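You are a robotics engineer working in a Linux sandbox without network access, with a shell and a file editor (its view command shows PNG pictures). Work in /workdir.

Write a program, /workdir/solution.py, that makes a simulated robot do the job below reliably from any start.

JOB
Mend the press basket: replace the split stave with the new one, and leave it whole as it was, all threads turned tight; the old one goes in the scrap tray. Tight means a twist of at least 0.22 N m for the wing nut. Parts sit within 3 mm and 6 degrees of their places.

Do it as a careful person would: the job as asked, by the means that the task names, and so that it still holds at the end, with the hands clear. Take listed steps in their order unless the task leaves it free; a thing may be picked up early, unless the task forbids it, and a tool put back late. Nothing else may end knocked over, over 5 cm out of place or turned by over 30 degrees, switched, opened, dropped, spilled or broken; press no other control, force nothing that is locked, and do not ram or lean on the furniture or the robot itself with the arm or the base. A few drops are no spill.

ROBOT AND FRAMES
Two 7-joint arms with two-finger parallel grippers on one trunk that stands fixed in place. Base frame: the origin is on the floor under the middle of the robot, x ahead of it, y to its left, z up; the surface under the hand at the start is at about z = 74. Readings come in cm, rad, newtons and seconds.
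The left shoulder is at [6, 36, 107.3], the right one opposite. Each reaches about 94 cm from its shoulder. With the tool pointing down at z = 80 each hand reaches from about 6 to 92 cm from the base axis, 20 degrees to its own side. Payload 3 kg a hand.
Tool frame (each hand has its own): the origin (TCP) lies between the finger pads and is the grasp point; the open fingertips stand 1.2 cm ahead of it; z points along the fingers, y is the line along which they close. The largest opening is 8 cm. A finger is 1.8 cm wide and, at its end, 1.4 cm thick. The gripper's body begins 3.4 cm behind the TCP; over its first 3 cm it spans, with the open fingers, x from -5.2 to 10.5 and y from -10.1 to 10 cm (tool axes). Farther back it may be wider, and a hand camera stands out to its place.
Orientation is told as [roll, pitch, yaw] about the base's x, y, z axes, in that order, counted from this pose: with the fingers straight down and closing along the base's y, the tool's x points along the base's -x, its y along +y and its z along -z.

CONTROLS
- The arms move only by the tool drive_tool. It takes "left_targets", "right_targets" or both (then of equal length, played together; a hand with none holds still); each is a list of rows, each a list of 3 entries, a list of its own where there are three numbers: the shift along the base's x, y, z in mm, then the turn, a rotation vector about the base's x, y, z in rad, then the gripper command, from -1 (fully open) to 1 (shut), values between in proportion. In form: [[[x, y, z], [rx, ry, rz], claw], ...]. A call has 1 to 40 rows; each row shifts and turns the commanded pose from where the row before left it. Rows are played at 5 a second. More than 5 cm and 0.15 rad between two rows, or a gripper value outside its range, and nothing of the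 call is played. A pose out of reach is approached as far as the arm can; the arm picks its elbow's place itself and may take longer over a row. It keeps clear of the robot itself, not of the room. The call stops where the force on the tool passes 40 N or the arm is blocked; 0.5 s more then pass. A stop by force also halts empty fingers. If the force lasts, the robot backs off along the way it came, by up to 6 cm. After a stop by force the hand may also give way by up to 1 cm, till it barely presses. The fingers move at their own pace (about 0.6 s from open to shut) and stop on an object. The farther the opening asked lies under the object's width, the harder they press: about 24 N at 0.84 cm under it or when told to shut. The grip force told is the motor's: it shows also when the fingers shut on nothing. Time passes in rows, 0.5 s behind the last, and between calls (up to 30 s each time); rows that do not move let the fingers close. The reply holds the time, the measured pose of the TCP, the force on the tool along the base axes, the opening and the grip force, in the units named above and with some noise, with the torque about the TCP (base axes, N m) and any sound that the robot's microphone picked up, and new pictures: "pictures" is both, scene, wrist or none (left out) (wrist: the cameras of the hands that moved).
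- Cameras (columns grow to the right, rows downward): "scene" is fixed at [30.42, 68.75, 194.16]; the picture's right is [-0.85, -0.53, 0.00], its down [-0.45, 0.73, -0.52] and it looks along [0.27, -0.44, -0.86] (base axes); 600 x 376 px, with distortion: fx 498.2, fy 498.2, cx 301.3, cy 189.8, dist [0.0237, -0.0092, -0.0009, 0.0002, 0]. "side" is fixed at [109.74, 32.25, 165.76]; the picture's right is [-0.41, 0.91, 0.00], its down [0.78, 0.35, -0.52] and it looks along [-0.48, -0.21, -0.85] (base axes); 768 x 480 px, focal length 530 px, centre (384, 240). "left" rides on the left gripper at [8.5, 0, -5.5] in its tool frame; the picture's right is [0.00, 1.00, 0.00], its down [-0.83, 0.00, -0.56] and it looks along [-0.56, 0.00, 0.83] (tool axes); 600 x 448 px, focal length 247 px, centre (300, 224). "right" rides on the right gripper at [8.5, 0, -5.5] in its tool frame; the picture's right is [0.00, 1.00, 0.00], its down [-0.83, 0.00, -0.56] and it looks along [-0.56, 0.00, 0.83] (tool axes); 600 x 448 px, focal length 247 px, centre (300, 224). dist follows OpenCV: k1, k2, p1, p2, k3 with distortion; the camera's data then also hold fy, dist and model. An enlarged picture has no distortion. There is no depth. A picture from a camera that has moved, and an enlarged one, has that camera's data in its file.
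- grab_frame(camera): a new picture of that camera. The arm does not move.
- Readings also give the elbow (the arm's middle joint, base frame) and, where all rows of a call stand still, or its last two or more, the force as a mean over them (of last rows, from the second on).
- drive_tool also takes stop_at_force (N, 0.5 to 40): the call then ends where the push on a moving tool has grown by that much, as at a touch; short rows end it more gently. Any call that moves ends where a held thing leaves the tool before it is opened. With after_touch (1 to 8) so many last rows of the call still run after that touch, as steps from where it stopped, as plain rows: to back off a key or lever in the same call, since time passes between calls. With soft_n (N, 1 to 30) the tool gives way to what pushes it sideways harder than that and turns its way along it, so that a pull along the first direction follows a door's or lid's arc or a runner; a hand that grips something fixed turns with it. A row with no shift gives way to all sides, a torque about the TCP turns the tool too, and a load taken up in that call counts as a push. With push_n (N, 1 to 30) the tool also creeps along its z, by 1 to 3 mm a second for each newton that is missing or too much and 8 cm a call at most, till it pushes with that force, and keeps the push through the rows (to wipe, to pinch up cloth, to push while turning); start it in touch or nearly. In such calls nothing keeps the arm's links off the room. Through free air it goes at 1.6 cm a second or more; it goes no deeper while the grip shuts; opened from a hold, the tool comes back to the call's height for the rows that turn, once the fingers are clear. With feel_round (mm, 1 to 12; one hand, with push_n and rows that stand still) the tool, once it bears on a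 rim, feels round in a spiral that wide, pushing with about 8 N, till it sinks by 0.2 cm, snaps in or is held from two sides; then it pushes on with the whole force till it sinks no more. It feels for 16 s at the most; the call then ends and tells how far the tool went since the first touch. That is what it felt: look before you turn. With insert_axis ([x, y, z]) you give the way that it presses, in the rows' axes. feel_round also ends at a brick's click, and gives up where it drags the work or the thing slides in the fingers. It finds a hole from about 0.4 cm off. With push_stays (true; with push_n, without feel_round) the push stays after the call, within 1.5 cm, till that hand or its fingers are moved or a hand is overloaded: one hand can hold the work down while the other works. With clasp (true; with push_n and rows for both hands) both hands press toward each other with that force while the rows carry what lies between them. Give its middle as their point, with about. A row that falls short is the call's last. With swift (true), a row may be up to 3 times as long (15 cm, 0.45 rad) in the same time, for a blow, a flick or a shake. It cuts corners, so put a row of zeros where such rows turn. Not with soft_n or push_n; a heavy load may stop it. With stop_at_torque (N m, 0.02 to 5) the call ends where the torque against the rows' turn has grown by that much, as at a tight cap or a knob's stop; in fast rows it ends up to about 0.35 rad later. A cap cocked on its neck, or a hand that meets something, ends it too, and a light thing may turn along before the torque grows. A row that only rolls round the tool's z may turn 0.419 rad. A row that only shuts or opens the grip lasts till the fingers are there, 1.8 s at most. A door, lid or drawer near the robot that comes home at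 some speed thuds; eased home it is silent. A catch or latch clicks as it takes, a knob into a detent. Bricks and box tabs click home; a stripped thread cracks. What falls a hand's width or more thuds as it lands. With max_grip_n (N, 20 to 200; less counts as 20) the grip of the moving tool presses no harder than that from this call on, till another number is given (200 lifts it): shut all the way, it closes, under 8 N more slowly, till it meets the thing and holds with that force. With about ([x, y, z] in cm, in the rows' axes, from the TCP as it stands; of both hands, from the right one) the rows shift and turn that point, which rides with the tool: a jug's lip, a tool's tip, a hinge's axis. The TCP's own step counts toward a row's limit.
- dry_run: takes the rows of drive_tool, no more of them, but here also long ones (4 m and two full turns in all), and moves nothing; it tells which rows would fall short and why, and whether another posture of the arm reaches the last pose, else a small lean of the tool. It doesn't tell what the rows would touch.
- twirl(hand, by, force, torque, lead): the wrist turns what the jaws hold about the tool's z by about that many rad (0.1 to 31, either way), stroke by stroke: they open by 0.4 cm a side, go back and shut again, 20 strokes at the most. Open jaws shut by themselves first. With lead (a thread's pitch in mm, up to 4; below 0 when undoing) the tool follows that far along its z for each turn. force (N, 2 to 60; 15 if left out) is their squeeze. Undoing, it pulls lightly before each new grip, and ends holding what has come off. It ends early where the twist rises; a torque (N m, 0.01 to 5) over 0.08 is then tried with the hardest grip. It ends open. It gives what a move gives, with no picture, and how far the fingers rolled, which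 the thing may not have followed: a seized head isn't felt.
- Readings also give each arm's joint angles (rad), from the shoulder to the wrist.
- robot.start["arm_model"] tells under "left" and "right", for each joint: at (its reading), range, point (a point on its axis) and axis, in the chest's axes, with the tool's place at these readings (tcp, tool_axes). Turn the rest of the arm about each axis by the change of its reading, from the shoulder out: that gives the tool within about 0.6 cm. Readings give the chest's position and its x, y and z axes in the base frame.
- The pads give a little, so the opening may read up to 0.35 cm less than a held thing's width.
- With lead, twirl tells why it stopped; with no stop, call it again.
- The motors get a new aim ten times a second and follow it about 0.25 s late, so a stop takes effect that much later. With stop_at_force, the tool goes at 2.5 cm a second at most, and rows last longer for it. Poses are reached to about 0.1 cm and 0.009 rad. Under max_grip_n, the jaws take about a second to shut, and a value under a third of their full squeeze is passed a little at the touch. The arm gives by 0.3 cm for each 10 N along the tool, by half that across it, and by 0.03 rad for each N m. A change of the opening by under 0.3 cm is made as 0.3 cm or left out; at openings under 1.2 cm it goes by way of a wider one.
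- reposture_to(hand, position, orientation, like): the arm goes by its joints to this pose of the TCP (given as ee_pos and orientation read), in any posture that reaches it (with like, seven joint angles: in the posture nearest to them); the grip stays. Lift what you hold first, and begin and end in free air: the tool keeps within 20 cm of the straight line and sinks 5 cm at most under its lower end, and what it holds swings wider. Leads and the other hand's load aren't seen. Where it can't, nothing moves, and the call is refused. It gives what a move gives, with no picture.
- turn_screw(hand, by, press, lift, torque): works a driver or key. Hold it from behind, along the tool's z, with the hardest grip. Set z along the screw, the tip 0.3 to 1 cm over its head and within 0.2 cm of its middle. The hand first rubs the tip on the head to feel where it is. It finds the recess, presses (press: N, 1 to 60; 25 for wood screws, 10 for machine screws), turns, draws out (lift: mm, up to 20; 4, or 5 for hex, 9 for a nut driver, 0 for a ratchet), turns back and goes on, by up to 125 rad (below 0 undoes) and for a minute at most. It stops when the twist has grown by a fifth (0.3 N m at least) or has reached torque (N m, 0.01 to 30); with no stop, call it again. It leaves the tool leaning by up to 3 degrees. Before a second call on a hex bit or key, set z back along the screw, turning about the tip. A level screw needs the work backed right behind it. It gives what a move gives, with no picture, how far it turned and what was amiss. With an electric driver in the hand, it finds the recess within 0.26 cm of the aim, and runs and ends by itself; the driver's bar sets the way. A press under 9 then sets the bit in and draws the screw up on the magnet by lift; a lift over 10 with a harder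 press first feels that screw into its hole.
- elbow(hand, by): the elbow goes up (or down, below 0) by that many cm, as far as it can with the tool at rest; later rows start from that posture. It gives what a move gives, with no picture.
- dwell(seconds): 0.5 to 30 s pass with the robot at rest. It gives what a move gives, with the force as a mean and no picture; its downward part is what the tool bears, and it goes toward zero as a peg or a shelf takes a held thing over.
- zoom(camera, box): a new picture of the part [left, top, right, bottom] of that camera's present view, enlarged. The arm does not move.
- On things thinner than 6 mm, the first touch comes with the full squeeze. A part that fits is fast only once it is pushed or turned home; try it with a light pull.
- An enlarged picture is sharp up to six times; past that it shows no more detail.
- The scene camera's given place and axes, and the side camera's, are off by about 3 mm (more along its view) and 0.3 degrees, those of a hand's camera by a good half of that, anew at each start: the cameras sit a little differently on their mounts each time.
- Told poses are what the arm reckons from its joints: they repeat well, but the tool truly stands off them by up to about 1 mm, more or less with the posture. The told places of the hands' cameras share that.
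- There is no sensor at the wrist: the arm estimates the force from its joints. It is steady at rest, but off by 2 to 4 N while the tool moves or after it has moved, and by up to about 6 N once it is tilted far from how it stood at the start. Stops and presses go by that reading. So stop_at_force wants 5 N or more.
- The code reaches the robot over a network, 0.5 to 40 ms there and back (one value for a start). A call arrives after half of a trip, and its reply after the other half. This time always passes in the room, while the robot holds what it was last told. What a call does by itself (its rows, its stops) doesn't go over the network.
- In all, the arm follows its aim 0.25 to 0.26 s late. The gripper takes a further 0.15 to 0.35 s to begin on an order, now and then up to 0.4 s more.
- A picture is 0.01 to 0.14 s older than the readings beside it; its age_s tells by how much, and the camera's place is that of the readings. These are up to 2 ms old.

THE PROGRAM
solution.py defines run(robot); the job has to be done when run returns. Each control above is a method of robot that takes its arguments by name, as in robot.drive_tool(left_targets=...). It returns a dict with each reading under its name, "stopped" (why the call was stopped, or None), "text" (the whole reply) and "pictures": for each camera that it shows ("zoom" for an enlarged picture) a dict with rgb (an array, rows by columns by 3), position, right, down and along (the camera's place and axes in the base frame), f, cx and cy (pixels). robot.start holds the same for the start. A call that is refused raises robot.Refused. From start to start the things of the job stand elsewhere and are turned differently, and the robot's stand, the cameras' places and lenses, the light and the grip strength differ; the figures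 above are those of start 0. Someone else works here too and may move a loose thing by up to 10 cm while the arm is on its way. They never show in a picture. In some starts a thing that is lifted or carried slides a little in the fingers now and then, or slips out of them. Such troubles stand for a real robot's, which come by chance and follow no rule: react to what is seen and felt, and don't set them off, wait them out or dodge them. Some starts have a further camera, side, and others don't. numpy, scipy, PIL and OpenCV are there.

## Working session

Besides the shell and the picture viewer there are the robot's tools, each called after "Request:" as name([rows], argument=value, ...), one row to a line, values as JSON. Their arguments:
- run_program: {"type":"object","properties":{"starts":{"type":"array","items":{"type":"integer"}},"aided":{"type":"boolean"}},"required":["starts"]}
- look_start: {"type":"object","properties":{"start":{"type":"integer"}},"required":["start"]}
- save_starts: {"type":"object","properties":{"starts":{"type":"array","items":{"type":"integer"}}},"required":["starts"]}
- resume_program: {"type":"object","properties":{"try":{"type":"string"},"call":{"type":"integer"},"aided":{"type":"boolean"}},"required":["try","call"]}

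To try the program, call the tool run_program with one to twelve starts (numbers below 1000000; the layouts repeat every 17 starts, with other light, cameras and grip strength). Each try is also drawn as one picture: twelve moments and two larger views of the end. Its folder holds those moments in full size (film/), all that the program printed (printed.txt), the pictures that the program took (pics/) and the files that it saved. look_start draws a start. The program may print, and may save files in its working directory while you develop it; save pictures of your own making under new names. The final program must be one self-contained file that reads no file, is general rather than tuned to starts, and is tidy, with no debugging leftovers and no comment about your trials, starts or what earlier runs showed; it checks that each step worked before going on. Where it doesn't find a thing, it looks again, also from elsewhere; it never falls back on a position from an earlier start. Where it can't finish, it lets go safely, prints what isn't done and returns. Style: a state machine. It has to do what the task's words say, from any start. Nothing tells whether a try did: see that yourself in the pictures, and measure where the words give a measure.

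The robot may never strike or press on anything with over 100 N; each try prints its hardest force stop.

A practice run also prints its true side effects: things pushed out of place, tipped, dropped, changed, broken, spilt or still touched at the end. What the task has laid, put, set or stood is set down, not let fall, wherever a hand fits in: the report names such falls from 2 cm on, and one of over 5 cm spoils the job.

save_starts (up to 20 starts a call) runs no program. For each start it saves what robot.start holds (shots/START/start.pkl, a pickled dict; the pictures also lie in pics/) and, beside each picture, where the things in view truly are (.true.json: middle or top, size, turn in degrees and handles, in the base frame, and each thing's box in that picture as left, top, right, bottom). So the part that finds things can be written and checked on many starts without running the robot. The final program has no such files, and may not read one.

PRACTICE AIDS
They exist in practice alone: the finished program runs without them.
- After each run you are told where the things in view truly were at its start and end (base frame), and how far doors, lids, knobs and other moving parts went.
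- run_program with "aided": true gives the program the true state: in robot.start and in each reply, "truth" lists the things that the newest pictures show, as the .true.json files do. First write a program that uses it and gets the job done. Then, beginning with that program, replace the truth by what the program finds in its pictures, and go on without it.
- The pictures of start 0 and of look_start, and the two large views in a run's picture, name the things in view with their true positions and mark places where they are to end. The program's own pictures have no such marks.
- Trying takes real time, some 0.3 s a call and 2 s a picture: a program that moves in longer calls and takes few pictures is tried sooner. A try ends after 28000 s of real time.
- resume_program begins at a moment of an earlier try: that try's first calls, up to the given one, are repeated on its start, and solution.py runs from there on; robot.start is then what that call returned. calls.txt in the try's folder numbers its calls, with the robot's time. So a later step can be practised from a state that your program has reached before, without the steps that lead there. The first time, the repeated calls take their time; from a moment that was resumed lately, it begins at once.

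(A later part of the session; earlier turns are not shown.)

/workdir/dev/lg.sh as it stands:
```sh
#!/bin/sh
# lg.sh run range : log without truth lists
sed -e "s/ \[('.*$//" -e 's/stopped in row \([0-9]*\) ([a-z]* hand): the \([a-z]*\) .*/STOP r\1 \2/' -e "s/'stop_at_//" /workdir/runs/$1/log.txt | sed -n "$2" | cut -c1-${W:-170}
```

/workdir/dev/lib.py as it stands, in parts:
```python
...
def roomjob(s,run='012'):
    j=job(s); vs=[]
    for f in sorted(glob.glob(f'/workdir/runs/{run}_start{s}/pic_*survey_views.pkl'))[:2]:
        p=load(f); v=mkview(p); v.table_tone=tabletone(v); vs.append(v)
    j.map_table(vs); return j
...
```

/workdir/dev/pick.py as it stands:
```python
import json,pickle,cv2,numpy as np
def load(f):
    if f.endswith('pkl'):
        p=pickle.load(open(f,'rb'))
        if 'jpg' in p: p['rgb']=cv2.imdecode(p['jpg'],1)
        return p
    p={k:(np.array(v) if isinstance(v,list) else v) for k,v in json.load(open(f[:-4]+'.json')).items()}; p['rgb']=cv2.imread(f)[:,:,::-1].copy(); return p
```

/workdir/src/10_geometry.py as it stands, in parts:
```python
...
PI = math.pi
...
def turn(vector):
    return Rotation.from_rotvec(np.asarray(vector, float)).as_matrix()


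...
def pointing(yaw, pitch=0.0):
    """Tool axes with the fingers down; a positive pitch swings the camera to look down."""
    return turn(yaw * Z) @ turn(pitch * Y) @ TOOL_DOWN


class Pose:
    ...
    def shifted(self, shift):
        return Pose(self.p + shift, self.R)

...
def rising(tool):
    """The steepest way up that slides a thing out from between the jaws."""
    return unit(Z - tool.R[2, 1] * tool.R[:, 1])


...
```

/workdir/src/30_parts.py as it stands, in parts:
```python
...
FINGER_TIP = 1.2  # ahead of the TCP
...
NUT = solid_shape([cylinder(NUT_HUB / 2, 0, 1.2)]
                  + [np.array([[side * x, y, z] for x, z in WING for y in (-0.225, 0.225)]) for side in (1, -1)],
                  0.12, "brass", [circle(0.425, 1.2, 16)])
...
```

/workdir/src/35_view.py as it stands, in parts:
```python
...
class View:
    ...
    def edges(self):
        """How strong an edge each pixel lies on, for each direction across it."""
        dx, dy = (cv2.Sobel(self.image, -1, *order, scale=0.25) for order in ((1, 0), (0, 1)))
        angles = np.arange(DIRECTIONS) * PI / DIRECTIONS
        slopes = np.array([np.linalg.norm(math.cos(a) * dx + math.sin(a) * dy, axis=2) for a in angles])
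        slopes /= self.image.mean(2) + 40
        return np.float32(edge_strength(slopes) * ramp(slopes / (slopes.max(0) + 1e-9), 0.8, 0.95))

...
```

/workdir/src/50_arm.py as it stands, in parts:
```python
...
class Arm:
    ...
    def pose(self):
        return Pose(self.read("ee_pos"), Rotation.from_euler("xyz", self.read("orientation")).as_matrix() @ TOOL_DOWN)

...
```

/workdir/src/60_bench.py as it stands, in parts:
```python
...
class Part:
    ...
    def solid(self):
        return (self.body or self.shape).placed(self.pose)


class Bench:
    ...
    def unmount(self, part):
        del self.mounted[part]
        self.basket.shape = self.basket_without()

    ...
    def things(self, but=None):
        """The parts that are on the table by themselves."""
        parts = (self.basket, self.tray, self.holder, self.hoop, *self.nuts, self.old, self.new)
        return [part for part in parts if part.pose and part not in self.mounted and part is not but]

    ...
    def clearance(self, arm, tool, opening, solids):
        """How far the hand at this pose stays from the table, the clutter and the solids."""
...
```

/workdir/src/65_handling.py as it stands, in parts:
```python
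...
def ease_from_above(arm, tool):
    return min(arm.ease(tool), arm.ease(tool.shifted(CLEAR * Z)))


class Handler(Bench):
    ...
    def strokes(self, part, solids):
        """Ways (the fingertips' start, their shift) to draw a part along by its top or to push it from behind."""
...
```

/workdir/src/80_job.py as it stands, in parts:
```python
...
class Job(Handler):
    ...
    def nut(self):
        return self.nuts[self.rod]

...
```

```bash
cd /workdir && cat src/35_view.py src/40_fit.py
```

```text
# --------------------------------------------------------------------------------------
# Pictures. Colours are told by log(r/g), log(g/b) and log(g), each against the table's.
# --------------------------------------------------------------------------------------
def sample(image, pixels):
    grid = np.asarray(pixels - 0.5, np.float32)
    return cv2.remap(image, grid[..., 0], grid[..., 1], cv2.INTER_LINEAR, borderMode=cv2.BORDER_REPLICATE)


def ramp(value, zero, one):
    return np.clip((value - zero) / (one - zero), 0, 1).astype(np.float32)


def edge_strength(slope):
    return slope ** 2 / (slope ** 2 + 0.08 ** 2)


def tone_of(image):
    r, g, b = cv2.split(np.log(image + 4))
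    return cv2.merge([r - g, g - b, g])


DIRECTIONS = 8
COLOURS = {
    "": lambda rg, gb, light: np.ones_like(light),
    "red": lambda rg, gb, light: ramp(rg - gb, 0.25, 0.5),
    "brass": lambda rg, gb, light: ramp(gb, 0.4, 0.65),
    "wood": lambda rg, gb, light: ramp(gb - 0.5 * rg, 0.07, 0.15) * ramp(gb, 0.75, 0.5),
    "weathered": lambda rg, gb, light: ramp(abs(rg + gb + 0.05), 0.2, 0.13) * ramp(abs(rg - gb), 0.2, 0.12),
    "grey": lambda rg, gb, light: ramp(rg + gb, -0.18, -0.3),
    "white": lambda rg, gb, light: ramp(rg + gb, -0.15, -0.28) * ramp(light, 0.45, 0.8),
    "table": lambda rg, gb, light: ramp(abs(rg - gb), 0.11, 0.07) * ramp(abs(rg + gb), 0.25, 0.15),
}


class View:
    def __init__(self, picture, mount=np.zeros(6), table_tone=np.zeros(3), blockers=()):
        axes = np.stack([picture["right"], picture["down"], picture["along"]], 1)
        self.told_eye = Pose(picture["position"], Rotation.from_matrix(axes).as_matrix())
        self.eye = self.told_eye.nudged(mount)
        self.focal = float(picture["f"])
        self.centre = np.array([picture["cx"], picture["cy"]], float)
        self.image = cv2.GaussianBlur(picture["rgb"].astype(np.float32), (0, 0), 0.7)
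        self.size = np.array(self.image.shape[1::-1])
        self.table_tone = table_tone
        self.blockers = list(blockers)
        self.maps = {}
        self.changed = np.float32(1)

    def project(self, points, eye=None):
        seen = (eye or self.eye).inverse()(points)
        return self.centre + self.focal * seen[..., :2] / np.maximum(seen[..., 2:], 0.5)

    def shows(self, points, eye=None, margin=0):
        pixel = self.project(points, eye)
        ahead = (eye or self.eye).inverse()(points)[..., 2] > 1
        return ahead & np.all((pixel > margin) & (pixel < self.size - margin), -1)

    def colour(self, name):
        """How well each pixel fits the named colour, from 0 to 1."""
        if name not in self.maps:
            self.maps[name] = COLOURS[name](*cv2.split(tone_of(self.image) - np.float32(self.table_tone)))
        return self.maps[name] if name == "table" else self.maps[name] * self.changed

    @cached_property
    def edges(self):
        """How strong an edge each pixel lies on, for each direction across it."""
        dx, dy = (cv2.Sobel(self.image, -1, *order, scale=0.25) for order in ((1, 0), (0, 1)))
        angles = np.arange(DIRECTIONS) * PI / DIRECTIONS
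        slopes = np.array([np.linalg.norm(math.cos(a) * dx + math.sin(a) * dy, axis=2) for a in angles])
        slopes /= self.image.mean(2) + 40
        return np.float32(edge_strength(slopes) * ramp(slopes / (slopes.max(0) + 1e-9), 0.8, 0.95))

    def rays(self, step):
        """Directions through a grid of pixels, in the camera's frame."""
        pixels = np.stack(np.meshgrid(*(np.arange(step / 2, size, step) for size in self.size)), -1)
        return np.dstack([(pixels - self.centre) / self.focal, np.ones(pixels.shape[:2])])

    def compare_with(self, earlier):
        """From now on only what differs from an earlier view from the same place has a colour."""
        pixels = earlier.project(self.told_eye(50 * self.rays(1)), earlier.told_eye)
        change = cv2.GaussianBlur(tone_of(self.image) - sample(tone_of(earlier.image), pixels), (0, 0), 1.2)
        rg, gb, light = cv2.split(change - np.median(change, (0, 1)))
        self.changed = ramp(np.hypot((rg + gb) / 0.08, light / 0.14), 0.5, 1.0)

    def block(self, shapes):
        self.blockers += shapes
        self.__dict__.pop("unblocked", None)

    @cached_property
    def unblocked(self):
        """A coarse mask of the pixels that the blockers leave free."""
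        far = self.eye(100 * self.rays(4))
        hidden = np.zeros(far.shape[:2], bool)
        for blocker in self.blockers:
            hidden |= blocker.hides(far.reshape(-1, 3), self.eye.p).reshape(hidden.shape)
        return cv2.erode(np.float32(~hidden), np.ones((3, 3)))

    def spread(self, image, grid):
        """The image's values at a grid of points, and which of these points the view shows."""
        pixels = self.project(grid)
        return sample(image, pixels), self.shows(grid) & (sample(self.unblocked, pixels / 4) > 0.9)


def level_grid(centre, half, cell, z):
    steps = np.arange(-half, half + 1) * cell
    x, y = np.meshgrid(centre[0] + steps, centre[1] + steps, indexing="ij")
    return np.stack([x, y, np.full_like(x, z)], -1)


def colour_from_above(views, grid, colour, combine):
    """The fit to a colour at each point of the grid, combined over the views that show it."""
    values, shown = map(np.array, zip(*(view.spread(view.colour(colour), grid) for view in views)))
    return combine(np.ma.masked_array(values, ~shown), 0).filled(0).astype(np.float32)


def surround_of(points, gap, count=36):
    """Evenly spread points at this gap outside the footprint of the points."""
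    corners = points[ConvexHull(points[:, :2]).vertices, :2]
    grown = (corners[:, None] + circle(gap, 0, 12)[:, :2]).reshape(-1, 2)
    path = grown[ConvexHull(grown).vertices]
    path = np.vstack([path, path[:1]])
    run = np.concatenate([[0], np.cumsum(np.linalg.norm(np.diff(path, axis=0), axis=1))])
    at = np.linspace(0, run[-1], count, endpoint=False)
    return np.column_stack([np.interp(at, run, path[:, 0]), np.interp(at, run, path[:, 1]),
                            np.full(count, points[:, 2].min())])


def sweep(shape, centre, radius, layer, rate, count):
    """Slides and turns the shape over the level round centre; gives the best (score, pose) pairs.

    layer(grid, kind) tells what the pictures show of one kind at a grid of points. rate(pose, mean_under)
    scores all shifts of a pose at once, from the means of such layers under sets of points.
    """
    extent = np.linalg.norm(shape.edges.point[:, :2], axis=1).max() + 1
    cell = min(0.6, extent / 10)
    half, pad = math.ceil(radius / cell), math.ceil(extent / cell) + 1
    size = 2 * half + 1

    @lru_cache(None)
    def level(k, kind):
        return layer(level_grid(centre, half + pad, cell, centre[2] + k * cell), kind)

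    def mean_under(points, kinds):
        total = np.zeros((size, size), np.float32)
        for (i, j, k), kind in zip(np.rint((points - centre) / cell).astype(int).tolist(), kinds):
            total += level(k, kind)[pad + i:pad + i + size, pad + j:pad + j + size]
        return total / max(len(points), 1)

    two_fold = shape.contains(shape.filling.point * [-1, -1, 1]).all()
    yaws = np.arange(0, PI if two_fold else 2 * PI, 1.6 * cell / extent)
    best, best_yaw = np.full((size, size), -1, np.float32), np.zeros((size, size))
    for yaw in yaws:
        score = rate(upright(centre, yaw), mean_under)
        best_yaw[score > best] = yaw
        best = np.maximum(best, score)
    grid, found = level_grid(centre, half, cell, centre[2]), []
    for _ in range(count):
        peak = np.unravel_index(best.argmax(), best.shape)
        found.append((float(best[peak]), upright(grid[peak], best_yaw[peak])))
        best[np.linalg.norm(grid - grid[peak], axis=2) < 0.6 * extent] = -1
    return found


def scan_colours(views, shape, centre, radius, count):
    """The places where the shape's colours fit best, with bare table round it."""
    surround = surround_of(shape.edges.point, 1.0)
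    groups = {colour: np.random.default_rng(0).permutation(shape.filling.point[shape.filling.colour == colour])[:80]
              for colour in np.unique(shape.filling.colour) if colour}
    lowest = min(groups, key=lambda colour: groups[colour][:, 2].min())

    def rate(pose, mean_under):
        fits = {colour: mean_under(pose(points), repeat((colour, np.mean))) for colour, points in groups.items()}
        alike, bare = (mean_under(pose(surround), repeat(kind)) for kind in ((lowest, np.min), ("table", np.max)))
        return np.maximum(fits[lowest] - alike, 0) * (0.5 + 0.5 * np.mean(list(fits.values()), 0)) * (0.25 + 0.75 * bare)

    return sweep(shape, centre, radius, lambda grid, kind: colour_from_above(views, grid, *kind), rate, count)


# --------------------------------------------------------------------------------------
# Fitting a shape's edges to pictures
# --------------------------------------------------------------------------------------
Fit = namedtuple("Fit", "pose support count mount")
Trace = namedtuple("Trace", "point normal target strength")
UPRIGHT = (1.0, 1.0, 0.0, 0.0, 0.0, 0.3)
FREE = (1.0, 1.0, 1.0, 0.3, 0.3, 0.3)


def visible_edges(view, eye, shape, pose, blockers):
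    """Edge points of the shape that the view shows, with their normals in the picture."""
    edges = shape.edges
    local_eye = pose.inverse()(eye.p)
    sight = local_eye - edges.point
    sight /= np.linalg.norm(sight, axis=1)[:, None]
    a, b = (sight * edges.face_a).sum(1), (sight * edges.face_b).sum(1)
    outline = a * b < 0
    index = np.flatnonzero(outline | (edges.sharp & (np.minimum(a, b) > 0.12)))
    world = pose(edges.point[index])
    index = index[view.shows(world, eye, margin=3)]
    index = index[~shape.hides(edges.point[index], local_eye)]
    for blocker in blockers:
        index = index[~blocker.hides(pose(edges.point[index]), eye.p)]
    point = edges.point[index]
    pixel = view.project(pose(point), eye)
    tangent = view.project(pose(point + 0.05 * edges.along[index]), eye) - pixel
    tangent /= np.linalg.norm(tangent, axis=1)[:, None] + 1e-9
    normal = tangent[:, ::-1] * [1, -1]
    outward = view.project(pose(point + 0.05 * (edges.face_a + edges.face_b)[index]), eye) - pixel
    normal *= np.where((normal * outward).sum(1) < 0, -1, 1)[:, None]
    return point, pixel, normal, outline[index], edges.colour[index]


def trace_edges(view, eye, shape, pose, blockers, reach):
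    """For each visible edge point, the picture's best few edges within reach (px) across it."""
    point, pixel, normal, outline, colours = visible_edges(view, eye, shape, pose, blockers)
    if len(point) < 3:
        return None
    steps = np.arange(-reach - 4, reach + 5)
    line = pixel[:, None] + steps[None, :, None] * normal[:, None]
    tangent = normal[:, None, ::-1] * [1, -1]
    profile = np.mean([sample(view.image, line + s * tangent) for s in (-2, 0, 2)], 0)
    slope = np.linalg.norm(profile[:, 2:] - profile[:, :-2], axis=2) / (profile[:, 1:-1].mean(2) + 40)
    before, here, after = slope[:, 2:-4], slope[:, 3:-3], slope[:, 4:-2]
    strength = np.where((here >= before) & (here > after), edge_strength(here), 0)
    member = np.zeros(line.shape[:2])
    for colour in np.unique(colours):
        member[colours == colour] = sample(view.colour(colour), line[colours == colour])
    inner, outer = member[:, 1:-7], member[:, 7:-1]
    strength *= 0.1 + 0.9 * np.where(outline[:, None], inner, np.maximum(inner, outer))
    offset = steps[4:-4] + np.clip(0.5 * (before - after) / np.minimum(before - 2 * here + after, -1e-6), -0.5, 0.5)
    best = np.argsort(-strength, axis=1)[:, :4]
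    target = (pixel * normal).sum(1)[:, None] + np.take_along_axis(offset, best, 1)
    return Trace(point, normal, target, np.take_along_axis(strength, best, 1))


def linearise(view, eye, pose, trace, width):
    """Misses (px), their weights, and how they change with the pose and the camera's mount."""
    seen = eye.inverse()(pose(trace.point))
    miss = trace.target - (view.project(pose(trace.point), eye) * trace.normal).sum(1)[:, None]
    weight = trace.strength * np.exp(-0.5 * (miss / width) ** 2)
    total = weight.sum(1)
    gradient = np.column_stack([trace.normal, -(trace.normal * seen[:, :2]).sum(1) / seen[:, 2]])
    gradient *= view.focal / seen[:, 2:]
    local = gradient @ eye.R.T @ pose.R
    jacobian = np.hstack([local, np.cross(trace.point, local), -gradient, -np.cross(seen, gradient)])
    return (weight * miss).sum(1) / (total + 1e-9), total / (total + 0.15), jacobian, weight.max(1)


def fit_shape(views, shape, pose, slack=UPRIGHT, reach=0.5, blockers=(), mount_slack=(0,) * 6):
    """Moves the pose until the shape's edges lie on the pictures' edges.

    slack tells how far (cm, rad) the pose may move along and about its own axes, mount_slack the
    same for the camera on the hand; reach (cm) is how far off the edges may be at first.
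    """
    slack = np.array(list(slack) + list(mount_slack), float)
    moved = np.zeros(12)
    matches = np.zeros(0)
    for share in (1.0, 0.4, 0.15):
        traces = []
        for view in views:
            eye = view.eye.nudged(moved[6:])
            pixels = int(np.clip(share * reach * view.focal / length(pose.p - eye.p), 3, 60))
            trace = trace_edges(view, eye, shape, pose, list(blockers) + view.blockers, pixels)
            if trace:
                traces.append((view, trace, pixels))
        if not traces:
            return Fit(pose, 0.0, 0, np.zeros(6))
        for narrowing in (0.6, 0.6, 0.45, 0.33, 0.25, 0.2):
            matrix, vector = np.eye(12), -moved / np.where(slack > 0, slack, 1)
            matches = []
            for view, trace, pixels in traces:
                width = max(0.9, narrowing * pixels)
                miss, weight, jacobian, match = linearise(view, view.eye.nudged(moved[6:]), pose, trace, width)
                jacobian = jacobian * slack
                weight = weight * 0.3 / width ** 2
                matrix += jacobian.T @ (jacobian * weight[:, None])
                vector += jacobian.T @ (weight * miss)
                matches.append(match)
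            step = np.linalg.solve(matrix, vector) * slack
            pose = pose.nudged(step[:6])
            moved += step
    matches = np.concatenate(matches)
    return Fit(pose, float(np.minimum(matches / 0.5, 1).mean()), len(matches), moved[6:])


def fit_about(frame, views, shape, pose, slack, reach, blockers=()):
    """Like fit_shape, with the slack along and about the axes of another frame."""
    offset = frame.inverse() * pose
    fit = fit_shape(views, shape.placed(offset), frame, slack, reach, blockers)
    return fit._replace(pose=fit.pose * offset)


def merit(fit):
    return fit.support * min(1, fit.count / 20)


def best_fit(views, shape, poses, slack=UPRIGHT, reach=0.5, blockers=()):
    """Fits from each of the poses, and refines the one that the pictures bear out best."""
    best = max((fit_shape(views, shape, pose, slack, reach, blockers) for pose in poses), key=merit)
    return fit_shape(views, shape, best.pose, slack, reach / 2, blockers)


def turned_copies(pose, count=5):
    return [pose * upright((0, 0, 0), k * PI / count) for k in range(count)]


def fit_standing(views, shape, centre, radius, slack):
    """The best fit of an upright shape anywhere round centre."""
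    fits = [Fit(Pose(), 0.0, 0, None)]
    for score, place in scan_colours(views, shape, centre, radius, 3):
        if score > 0.08:
            rough = fit_shape(views, shape, place, slack, 1.0).pose
            fits.append(best_fit(views, shape, turned_copies(rough), slack, 1.0))
    return max(fits, key=merit)


def scan_edges(views, shape, centre, radius, count):
    """The places where the pictures have most edges along the shape's."""
    def layer(grid, kind):
        view, direction = kind
        size = 1 + round(length(grid[1, 0] - grid[0, 0]) * view.focal / length(centre - view.eye.p))
        values, shown = view.spread(cv2.dilate(view.edges[direction] * view.changed, np.ones((size, size))), grid)
        return values * shown

    def rate(pose, mean_under):
        points, kinds = [], []
        for view in views:
            point, _, normal, _, _ = visible_edges(view, view.eye, shape, pose, ())
            directions = np.rint(np.arctan2(normal[:, 1], normal[:, 0]) * DIRECTIONS / PI).astype(int) % DIRECTIONS
            points += list(point)
            kinds += zip(repeat(view), directions.tolist())
        every = 1 + len(points) // 200
        return mean_under(pose(np.reshape(points, (-1, 3)))[::every], kinds[::every])

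    return sweep(shape, centre, radius, layer, rate, count)


def likely_poses(scan, views, shape, rotations, centre, radius):
    """The scan's best (score, pose) pairs for the shape, as it rests on centre's level in these ways."""
    rests = [shape.resting(rotation) for rotation in rotations]
    return [(score, place * rest) for rest in rests
            for score, place in scan(views, shape.placed(rest), centre, radius, 2) if score > 0.06]


def fit_any_way(views, shape, poses, blockers):
    """The best fit of a shape that may lie in any way, starting from these poses."""
    middle = shape.edges.point.mean(0)

    def refit(pose, reach):
        return fit_about(Pose(pose(middle)), views, shape, pose, FREE, reach, blockers)

    best = max((refit(pose, 1.0) for pose in poses), key=merit)
    best = max((refit(pose, 0.8) for pose in turned_copies(best.pose, 10)), key=merit)
    return refit(best.pose, 0.4)
```

```bash
cd /workdir && grep -n "INJECT\|^!!\|== \(seat_hoop\|inspect\)\|fit_any_way" runs/015_start41/log.txt | cut -c1-160 | head -60; ls runs/015_start41/film
```

```text
212:INJECT old 13 28
214:!! scrap_stave the split stave slipped out of the fingers
240:== inspect split stave
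262:      fit_any_way inspect [70.46, 38.27, 73.04] yaw -178.6 tilt 79.0 sup 0.48 n 259  0.7s
263:== inspect split stave
286:      fit_any_way inspect [63.16, -4.07, 73.35] yaw -102.5 tilt 41.7 sup 0.51 n 293  0.9s
287:== inspect split stave
308:      fit_any_way inspect [55.09, -19.81, 74.07] yaw 29.4 tilt 83.8 sup 0.58 n 232  0.7s
309:== inspect split stave
332:      fit_any_way inspect [48.08, 10.28, 73.99] yaw -164.9 tilt 0.2 sup 0.77 n 308  0.8s
443:== seat_hoop
460:INJECT hb 7 14
462:!! seat_hoop the hoop slipped out of the fingers
465:== seat_hoop
488:== inspect hoop
512:      fit_any_way inspect [64.57, 19.67, 79.23] yaw -74.1 tilt 50.5 sup 0.27 n 1374  1.5s
513:== inspect hoop
536:      fit_any_way inspect [59.6, 12.67, 74.81] yaw -159.6 tilt 5.4 sup 0.39 n 605  1.8s
537:== inspect hoop
558:      fit_any_way inspect [68.11, 26.02, 77.47] yaw -93.4 tilt 35.9 sup 0.15 n 1537  1.2s
559:== inspect hoop
582:      fit_any_way inspect [63.35, 10.66, 72.51] yaw 138.2 tilt 15.0 sup 0.77 n 59  0.9s
583:!! search_loose the hoop is not to be seen
584:!! pick_up the hoop is not to be seen
585:!! seat_hoop the hoop is not to be seen
588:== seat_hoop
611:== inspect hoop
635:      fit_any_way inspect [61.93, 10.27, 75.43] yaw 84.2 tilt 8.5 sup 0.55 n 730  1.3s
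636:== inspect hoop
659:      fit_any_way inspect [59.49, 12.53, 75.34] yaw 63.6 tilt 4.8 sup 0.44 n 785  1.7s
660:== inspect hoop
683:      fit_any_way inspect [65.71, 19.77, 77.68] yaw 119.6 tilt 47.4 sup 0.31 n 1415  1.3s
684:== inspect hoop
707:      fit_any_way inspect [60.15, 13.46, 75.46] yaw 18.7 tilt 14.4 sup 0.46 n 922  1.0s
708:!! search_loose the hoop is not to be seen
709:!! pick_up the hoop is not to be seen
710:!! seat_hoop the hoop is not to be seen
713:== seat_hoop
736:== inspect hoop
760:      fit_any_way inspect [64.55, 19.66, 79.19] yaw -76.0 tilt 51.0 sup 0.30 n 1355  1.3s
761:== inspect hoop
784:      fit_any_way inspect [59.21, 12.67, 75.39] yaw 54.2 tilt 5.7 sup 0.44 n 824  1.6s
785:== inspect hoop
806:      fit_any_way inspect [68.99, 24.54, 76.62] yaw 150.8 tilt 33.3 sup 0.17 n 1495  1.2s
807:== inspect hoop
830:      fit_any_way inspect [62.09, 10.41, 75.74] yaw -60.5 tilt 9.2 sup 0.51 n 867  1.1s
831:!! search_loose the hoop is not to be seen
832:!! pick_up the hoop is not to be seen
833:!! seat_hoop the hoop is not to be seen
836:== seat_hoop
859:== inspect hoop
883:      fit_any_way inspect [64.85, 19.28, 77.67] yaw -87.5 tilt 47.4 sup 0.29 n 1356  1.4s
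884:== inspect hoop
907:      fit_any_way inspect [59.2, 12.88, 75.41] yaw 53.4 tilt 8.1 sup 0.47 n 823  1.6s
908:== inspect hoop
931:      fit_any_way inspect [60.12, 12.59, 72.55] yaw 49.6 tilt 10.4 sup 0.50 n 135  0.8s
932:== inspect hoop
953:      fit_any_way inspect [69.05, 24.49, 76.44] yaw 150.7 tilt 33.1 sup 0.17 n 1509  1.1s
954:!! search_loose the hoop is not to be seen
955:!! pick_up the hoop is not to be seen
00_0s.png
01_41s.png
02_81s.png
03_108s.png
04_164s.png
05_243s.png
06_339s.png
07_475s.png
08_676s.png
09_794s.png
10_933s.png
11_1058s.png
```

View /workdir/runs/015_start41/film.png

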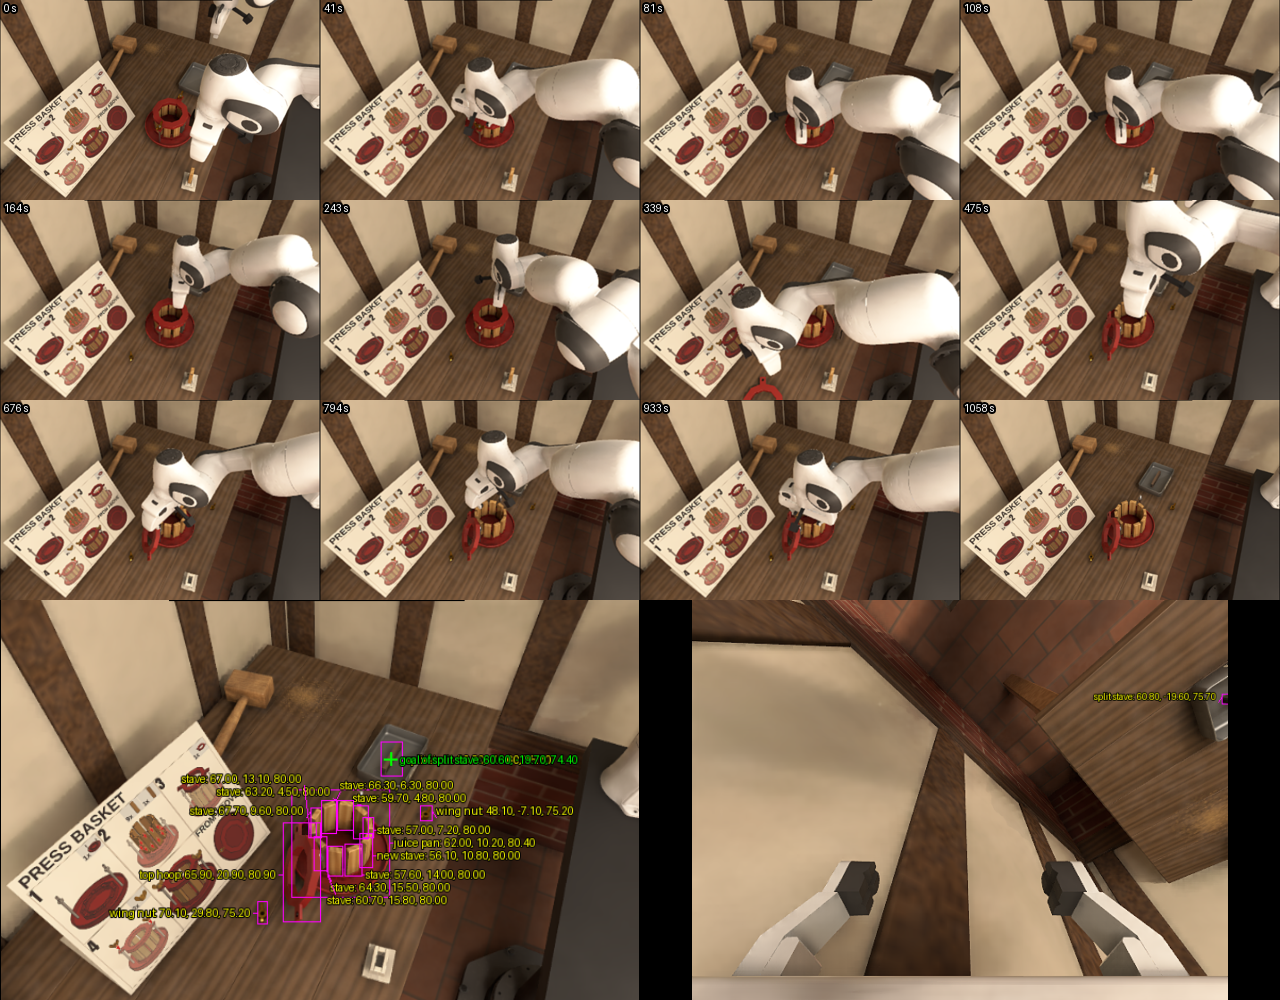

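```bash
cd /workdir && for d in runs/0*_start*; do n=$(grep -c "slipped" $d/printed.txt 2>/dev/null); i=$(grep -c INJECT $d/log.txt 2>/dev/null); [ "${n:-0}" -gt "${i:-0}" ] && echo "$d slips $n inj $i: $(grep slipped $d/printed.txt | cut -c1-40 | tr '\n' ';')"; done
```

```text
runs/010_start0 slips 1 inj 0: perch_nut: the wing nut slipped out of t;
runs/010_start1 slips 1 inj 0: seat_hoop: the hoop slipped out of the f;
runs/012_start13 slips 1 inj 0: recover: the split stave slipped out of ;
runs/013_start18 slips 6 inj 3: park_hoop: the hoop slipped out of the f;scrap_stave: the split stave slipped out;set_new_stave: the new stave slipped out;seat_hoop: the hoop slipped out of the f;perch_nut: the wing nut slipped out of t;perch_nut: the wing nut slipped out of t;
runs/013_start19 slips 5 inj 3: park_hoop: the hoop slipped out of the f;scrap_stave: the split stave slipped out;set_new_stave: the new stave slipped out;set_new_stave: the new stave slipped out;set_new_stave: the new stave slipped out;
runs/013_start20 slips 4 inj 3: park_nut: the wing nut slipped out of th;scrap_stave: the split stave slipped out;seat_hoop: the hoop slipped out of the f;perch_nut: the wing nut slipped out of t;
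runs/013_start21 slips 4 inj 2: park_hoop: the hoop slipped out of the f;set_new_stave: the new stave slipped out;perch_nut: the wing nut slipped out of t;perch_nut: the wing nut slipped out of t;
runs/013_start32 slips 4 inj 3: park_nut: the wing nut slipped out of th;park_nut: the wing nut slipped out of th;scrap_stave: the split stave slipped out;seat_hoop: the hoop slipped out of the f;
runs/015_start39 slips 5 inj 3: park_nut: the wing nut slipped out of th;park_nut: the wing nut slipped out of th;scrap_stave: the split stave slipped out;set_new_stave: the new stave slipped out;perch_nut: the wing nut slipped out of t;
runs/015_start40 slips 4 inj 3: park_nut: the wing nut slipped out of th;scrap_stave: the split stave slipped out;scrap_stave: the split stave slipped out;set_new_stave: the new stave slipped out;
runs/015_start50 slips 5 inj 3: scrap_stave: the split stave slipped out;set_new_stave: the new stave slipped out;seat_hoop: the hoop slipped out of the f;perch_nut: the wing nut slipped out of t;perch_nut: the wing nut slipped out of t;
```

View /workdir/runs/015_start43/film.png

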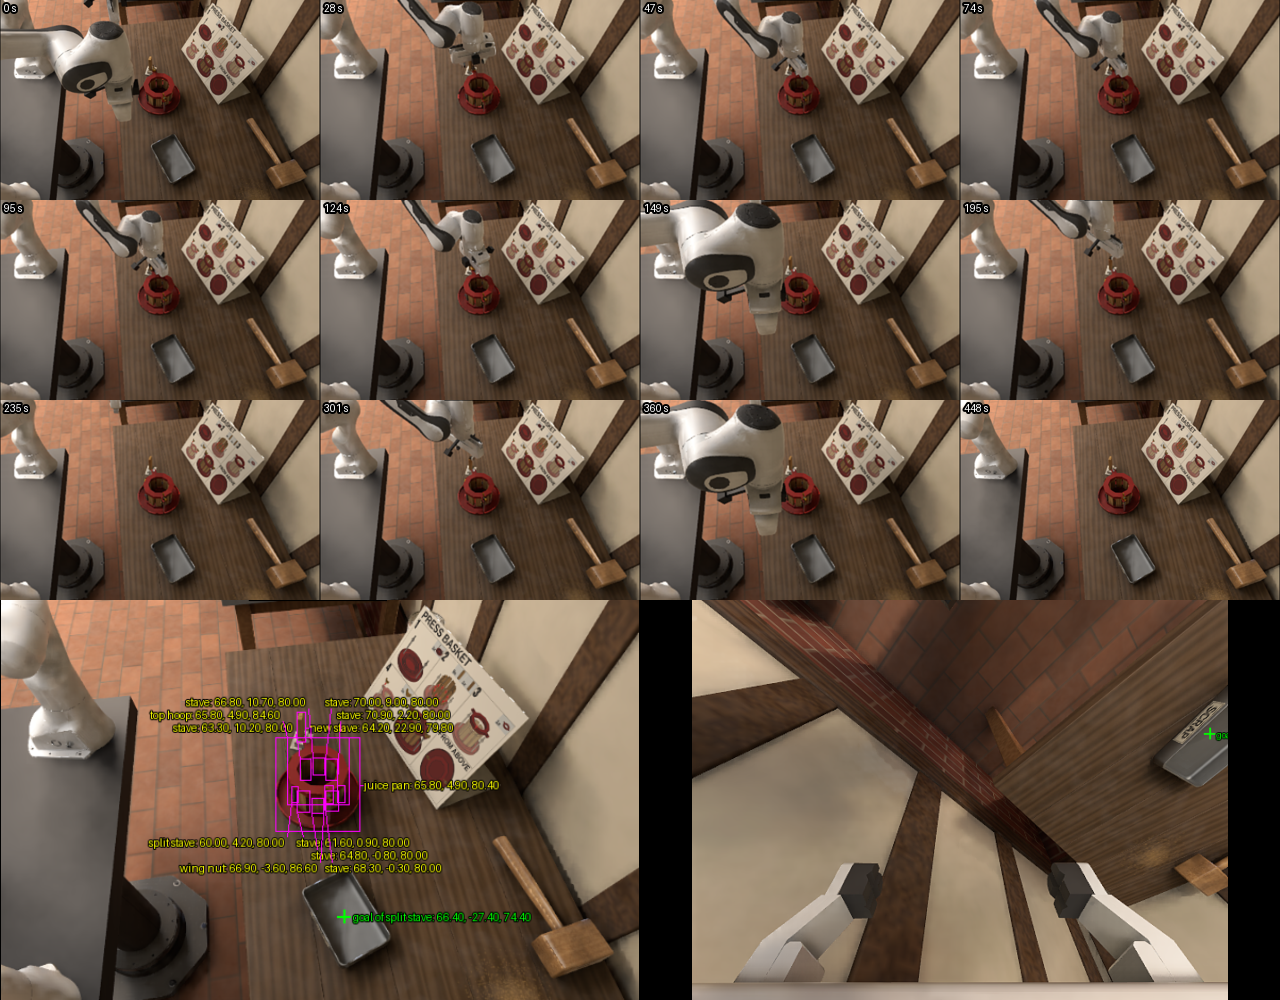

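```bash
cd /workdir && grep -n "INJECT\|^!!\|== inspect\|fit_any_way\|choose_grip\|free_spot" runs/015_start43/log.txt | cut -c1-160 | head -24; grep -n "fit_standing" runs/015_start43/log.txt | cut -c1-140; dev/lg.sh 015_start43 '95,125p'
```

```text
84:      -> free_spot [53.0, -15.0, 74.03] yaw 0.0 tilt 0.0  0.0s
87:INJECT o0 4 26
89:!! park the wing nut slipped out of the fingers
90:!! park_nut the wing nut slipped out of the fingers
116:== inspect wing nut
140:      fit_any_way inspect [61.11, 17.9, 75.47] yaw -161.2 tilt 119.4 sup 0.94 n 543  1.1s
141:!! choose_grip no hand could get at the wing nut
142:!! pick_up no hand could get at the wing nut
143:!! park_nut no hand could get at the wing nut
169:== inspect wing nut
193:      fit_any_way inspect [61.12, 17.9, 75.46] yaw 18.9 tilt 119.6 sup 0.96 n 541  1.0s
194:!! choose_grip no hand could get at the wing nut
195:!! pick_up no hand could get at the wing nut
196:!! park_nut no hand could get at the wing nut
222:== inspect wing nut
246:      fit_any_way inspect [61.11, 17.88, 75.46] yaw 18.9 tilt 119.5 sup 0.95 n 543  1.0s
247:!! choose_grip no hand could get at the wing nut
248:!! pick_up no hand could get at the wing nut
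249:!! park_nut no hand could get at the wing nut
275:== inspect wing nut
299:      fit_any_way inspect [61.13, 17.9, 75.45] yaw -161.2 tilt 119.6 sup 0.96 n 543  1.0s
300:!! choose_grip no hand could get at the wing nut
301:!! pick_up no hand could get at the wing nut
302:!! park_nut no hand could get at the wing nut
6:      fit_standing pick_out [65.79, 4.87, 74.19] yaw 96.6 tilt 0.0 sup 0.70 n 3080  2.8s
7:      fit_standing pick_out [66.41, -27.13, 74.42] yaw 109.7 tilt 0.0 sup 0.78 n 376  0.4s
8:      fit_standing pick_out [64.14, 22.8, 74.99] yaw 67.5 tilt 0.0 sup 0.74 n 442  0.6s
== search_loose wing nut
#64 l t 145.6 [51.98, 23.99, 115.98] [-0.004, 0.098, 0.003] F [0.9, -2.0, 0.5] T 0.01 w 7.99 q [0.2, -0.2, 0.0, 0.2]   
#65 look survey_views f 247
#66 r t 148.9 [52.01, -23.96, 116.05] [-0.002, 0.101, -0.002] F [1.2, -1.4, 2.4] T 0.06 w 8.0 q [0.2, -0.2, 0.0, 0.2]   
#67 look survey_views f 247
      likely_poses leads [[0.68; [61.26, 16.94, 74.03] yaw 27.5 tilt 0.0]; [0.5; [63.13, 17.26, 74.03] yaw 0.0 tilt 0.0]; [0.63; [60.88, 17.91, 74.93] yaw 27.5 tilt 90.0]
      likely_poses leads [[0.18; [57.25, 7.37, 85.46] yaw 55.0 tilt 0.0]; [0.07; [60.05, -3.53, 85.46] yaw 100.8 tilt 0.0]; [0.17; [57.04, 6.0, 86.36] yaw -167.5 tilt 90.
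      fit_about leads [61.03, 17.19, 74.01] yaw 23.7 tilt 20.9 sup 0.68 n 414  0.0s
      fit_about leads [61.05, 17.81, 75.69] yaw 22.1 tilt 124.9 sup 0.84 n 341  0.0s
      fit_about leads [61.05, 17.82, 75.63] yaw 22.0 tilt 122.6 sup 0.84 n 341  0.0s
      fit_about leads [62.77, 17.3, 73.99] yaw -10.5 tilt 9.1 sup 0.49 n 419  0.0s
      fit_about leads [61.15, 16.37, 74.47] yaw -120.6 tilt 88.0 sup 0.29 n 376  0.0s
      fit_about leads [62.71, 16.44, 74.85] yaw 156.3 tilt 92.7 sup 0.44 n 347  0.0s
      likely_poses leads [[0.58; [60.64, 16.63, 74.03] yaw 64.2 tilt 0.0]; [0.58; [70.6, 10.1, 74.03] yaw 146.7 tilt 0.0]; [0.72; [61.57, 18.03, 74.93] yaw 9.2 tilt 90.0]
      likely_poses leads [[0.57; [62.54, 4.88, 85.46] yaw 64.2 tilt 0.0]; [0.51; [65.03, 4.56, 85.46] yaw 137.5 tilt 0.0]; [0.67; [61.51, 3.72, 86.36] yaw 82.5 tilt 90.0]
      fit_about leads [61.05, 17.81, 75.69] yaw 22.1 tilt 124.9 sup 0.84 n 341  0.0s
      fit_about leads [61.07, 17.86, 75.58] yaw 21.8 tilt 119.2 sup 0.84 n 337  0.0s
      fit_about leads [61.58, 3.66, 85.96] yaw 81.8 tilt 85.4 sup 0.20 n 371  0.0s
      fit_about leads [68.97, 10.68, 74.16] yaw 69.8 tilt 65.2 sup 0.10 n 331  0.0s
      fit_about leads [61.83, 7.05, 86.24] yaw 39.3 tilt 89.5 sup 0.23 n 373  0.0s
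      fit_about leads [63.91, 17.96, 74.84] yaw -100.3 tilt 107.2 sup 0.41 n 294  0.0s
== inspect wing nut
#68 r t 154.4 [27.54, -58.33, 111.98] [0.002, 0.0, -0.803] F [2.0, 0.3, 2.7] T 0.09 w 8.0 q [-0.3, -0.9, -0.4, 0.3]   
#69 l t 156.5 [61.52, 16.84, 94.99] [0.007, 0.002, -0.337] F [1.2, 1.4, 0.4] T 0.0 w 7.99 q [0.3, 0.3, 0.1, 0.0]   
#70 look inspect f 656
#71 l t 158.2 [61.58, 16.9, 95.07] [-0.002, 0.003, -1.636] F [1.3, 1.1, 0.2] T 0.0 w 7.99 q [0.1, 0.3, 0.2, -1.2]   
#72 look turned_views f 659
#73 l t 160.4 [61.58, 16.88, 95.07] [0.002, -0.005, 0.663] F [0.1, -0.1, 1.3] T 0.04 w 7.99 q [0.4, 0.3, -0.0, 1.0]   
#74 look turned_views f 656
      likely_poses leads [[0.82; [61.51, 16.94, 74.03] yaw 18.3 tilt 0.0]; [0.44; [63.38, 17.25, 74.03] yaw 0.0 tilt 0.0]; [0.88; [61.13, 18.08, 74.93] yaw 18.3 tilt 90.0
      likely_poses leads [[0.15; [57.56, 14.52, 85.46] yaw 174.2 tilt 0.0]; [0.11; [59.43, 14.83, 85.46] yaw 9.2 tilt 0.0]; [0.15; [58.17, 13.86, 86.36] yaw -176.7 tilt 9
```

```bash
cd /workdir/dev && cat > t43.py <<'E'
from lib import *
j=roomjob(43,'015'); nut=j.nuts[0]; j.unmount(nut)
nut.pose=Pose((61.12,17.9,75.46),turn(math.radians(18.9)*Z)@turn(math.radians(119.6)*X)); nut.astray=True
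print(nut.centre, nut.pose(NUT.edges.point)[:,2].min(), j.basket.pose.yaw)
solids=[t.solid() for t in j.things(but=nut)]
print([t.name for t in j.things(but=nut)])
pulls=j.pulls(nut,solids); print(len(pulls),[np.round(p[:2],1).tolist() for p in pulls[:12]])
st=j.strokes(nut,solids)
for tip,shift in st:
    best=[]
    for pitch in (0,.3,-.3,.55,-.55,.8,-.8):
        for k in range(24):
            R=pointing(k*PI/12,pitch); tool=Pose(tip-FINGER_TIP*R[:,2],R)
            for arm in j.arms[:1]:
                e=min(ease_from_above(arm,end) for end in (tool,tool.shifted(shift)))
                c=min(j.clearance(arm,end.shifted(u*rising(tool)),0,solids) for end in (tool,tool.shifted(shift)) for u in (0,2.5,5,9))
                if e>1: best.append((round(c,2),pitch,k))
    print(np.round(tip,1),np.round(shift,1),sorted(best,reverse=True)[:3])
E
python t43.py
```

```text
[61.45797346 16.91286029 74.86726976] 74.083842579725 -1.4486232791552935
['basket', 'scrap tray', 'new stave', 'new stave']
12 [[-8.0, 0.0], [-7.7, 2.1], [-6.9, 4.0], [-5.7, 5.7], [-7.7, -2.1], [-3.9, 1.0], [-4.0, 0.0], [-3.5, 2.0], [-3.9, -1.0], [-6.9, -4.0], [-3.5, -2.0], [-2.8, 2.8]]
[65.7 16.9 74.7] [-9.  0.  0.] [(np.float64(-0.52), -0.3, 21), (np.float64(-0.84), 0.8, 11), (np.float64(-1.39), -0.3, 17)]
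[65.7 16.9 74.7] [-5.  0.  0.] [(np.float64(-0.84), 0.8, 11), (np.float64(-1.32), -0.3, 22), (np.float64(-1.39), -0.3, 17)]
[61.5 16.9 76.3] [-8.  0.  0.] [(np.float64(0.65), 0.8, 11), (np.float64(0.32), 0.8, 10), (np.float64(-0.33), 0.8, 12)]
[61.5 16.9 76.3] [-7.7  2.1  0. ] [(np.float64(0.65), 0.8, 11), (np.float64(0.32), 0.8, 10), (np.float64(-0.33), 0.8, 12)]
```

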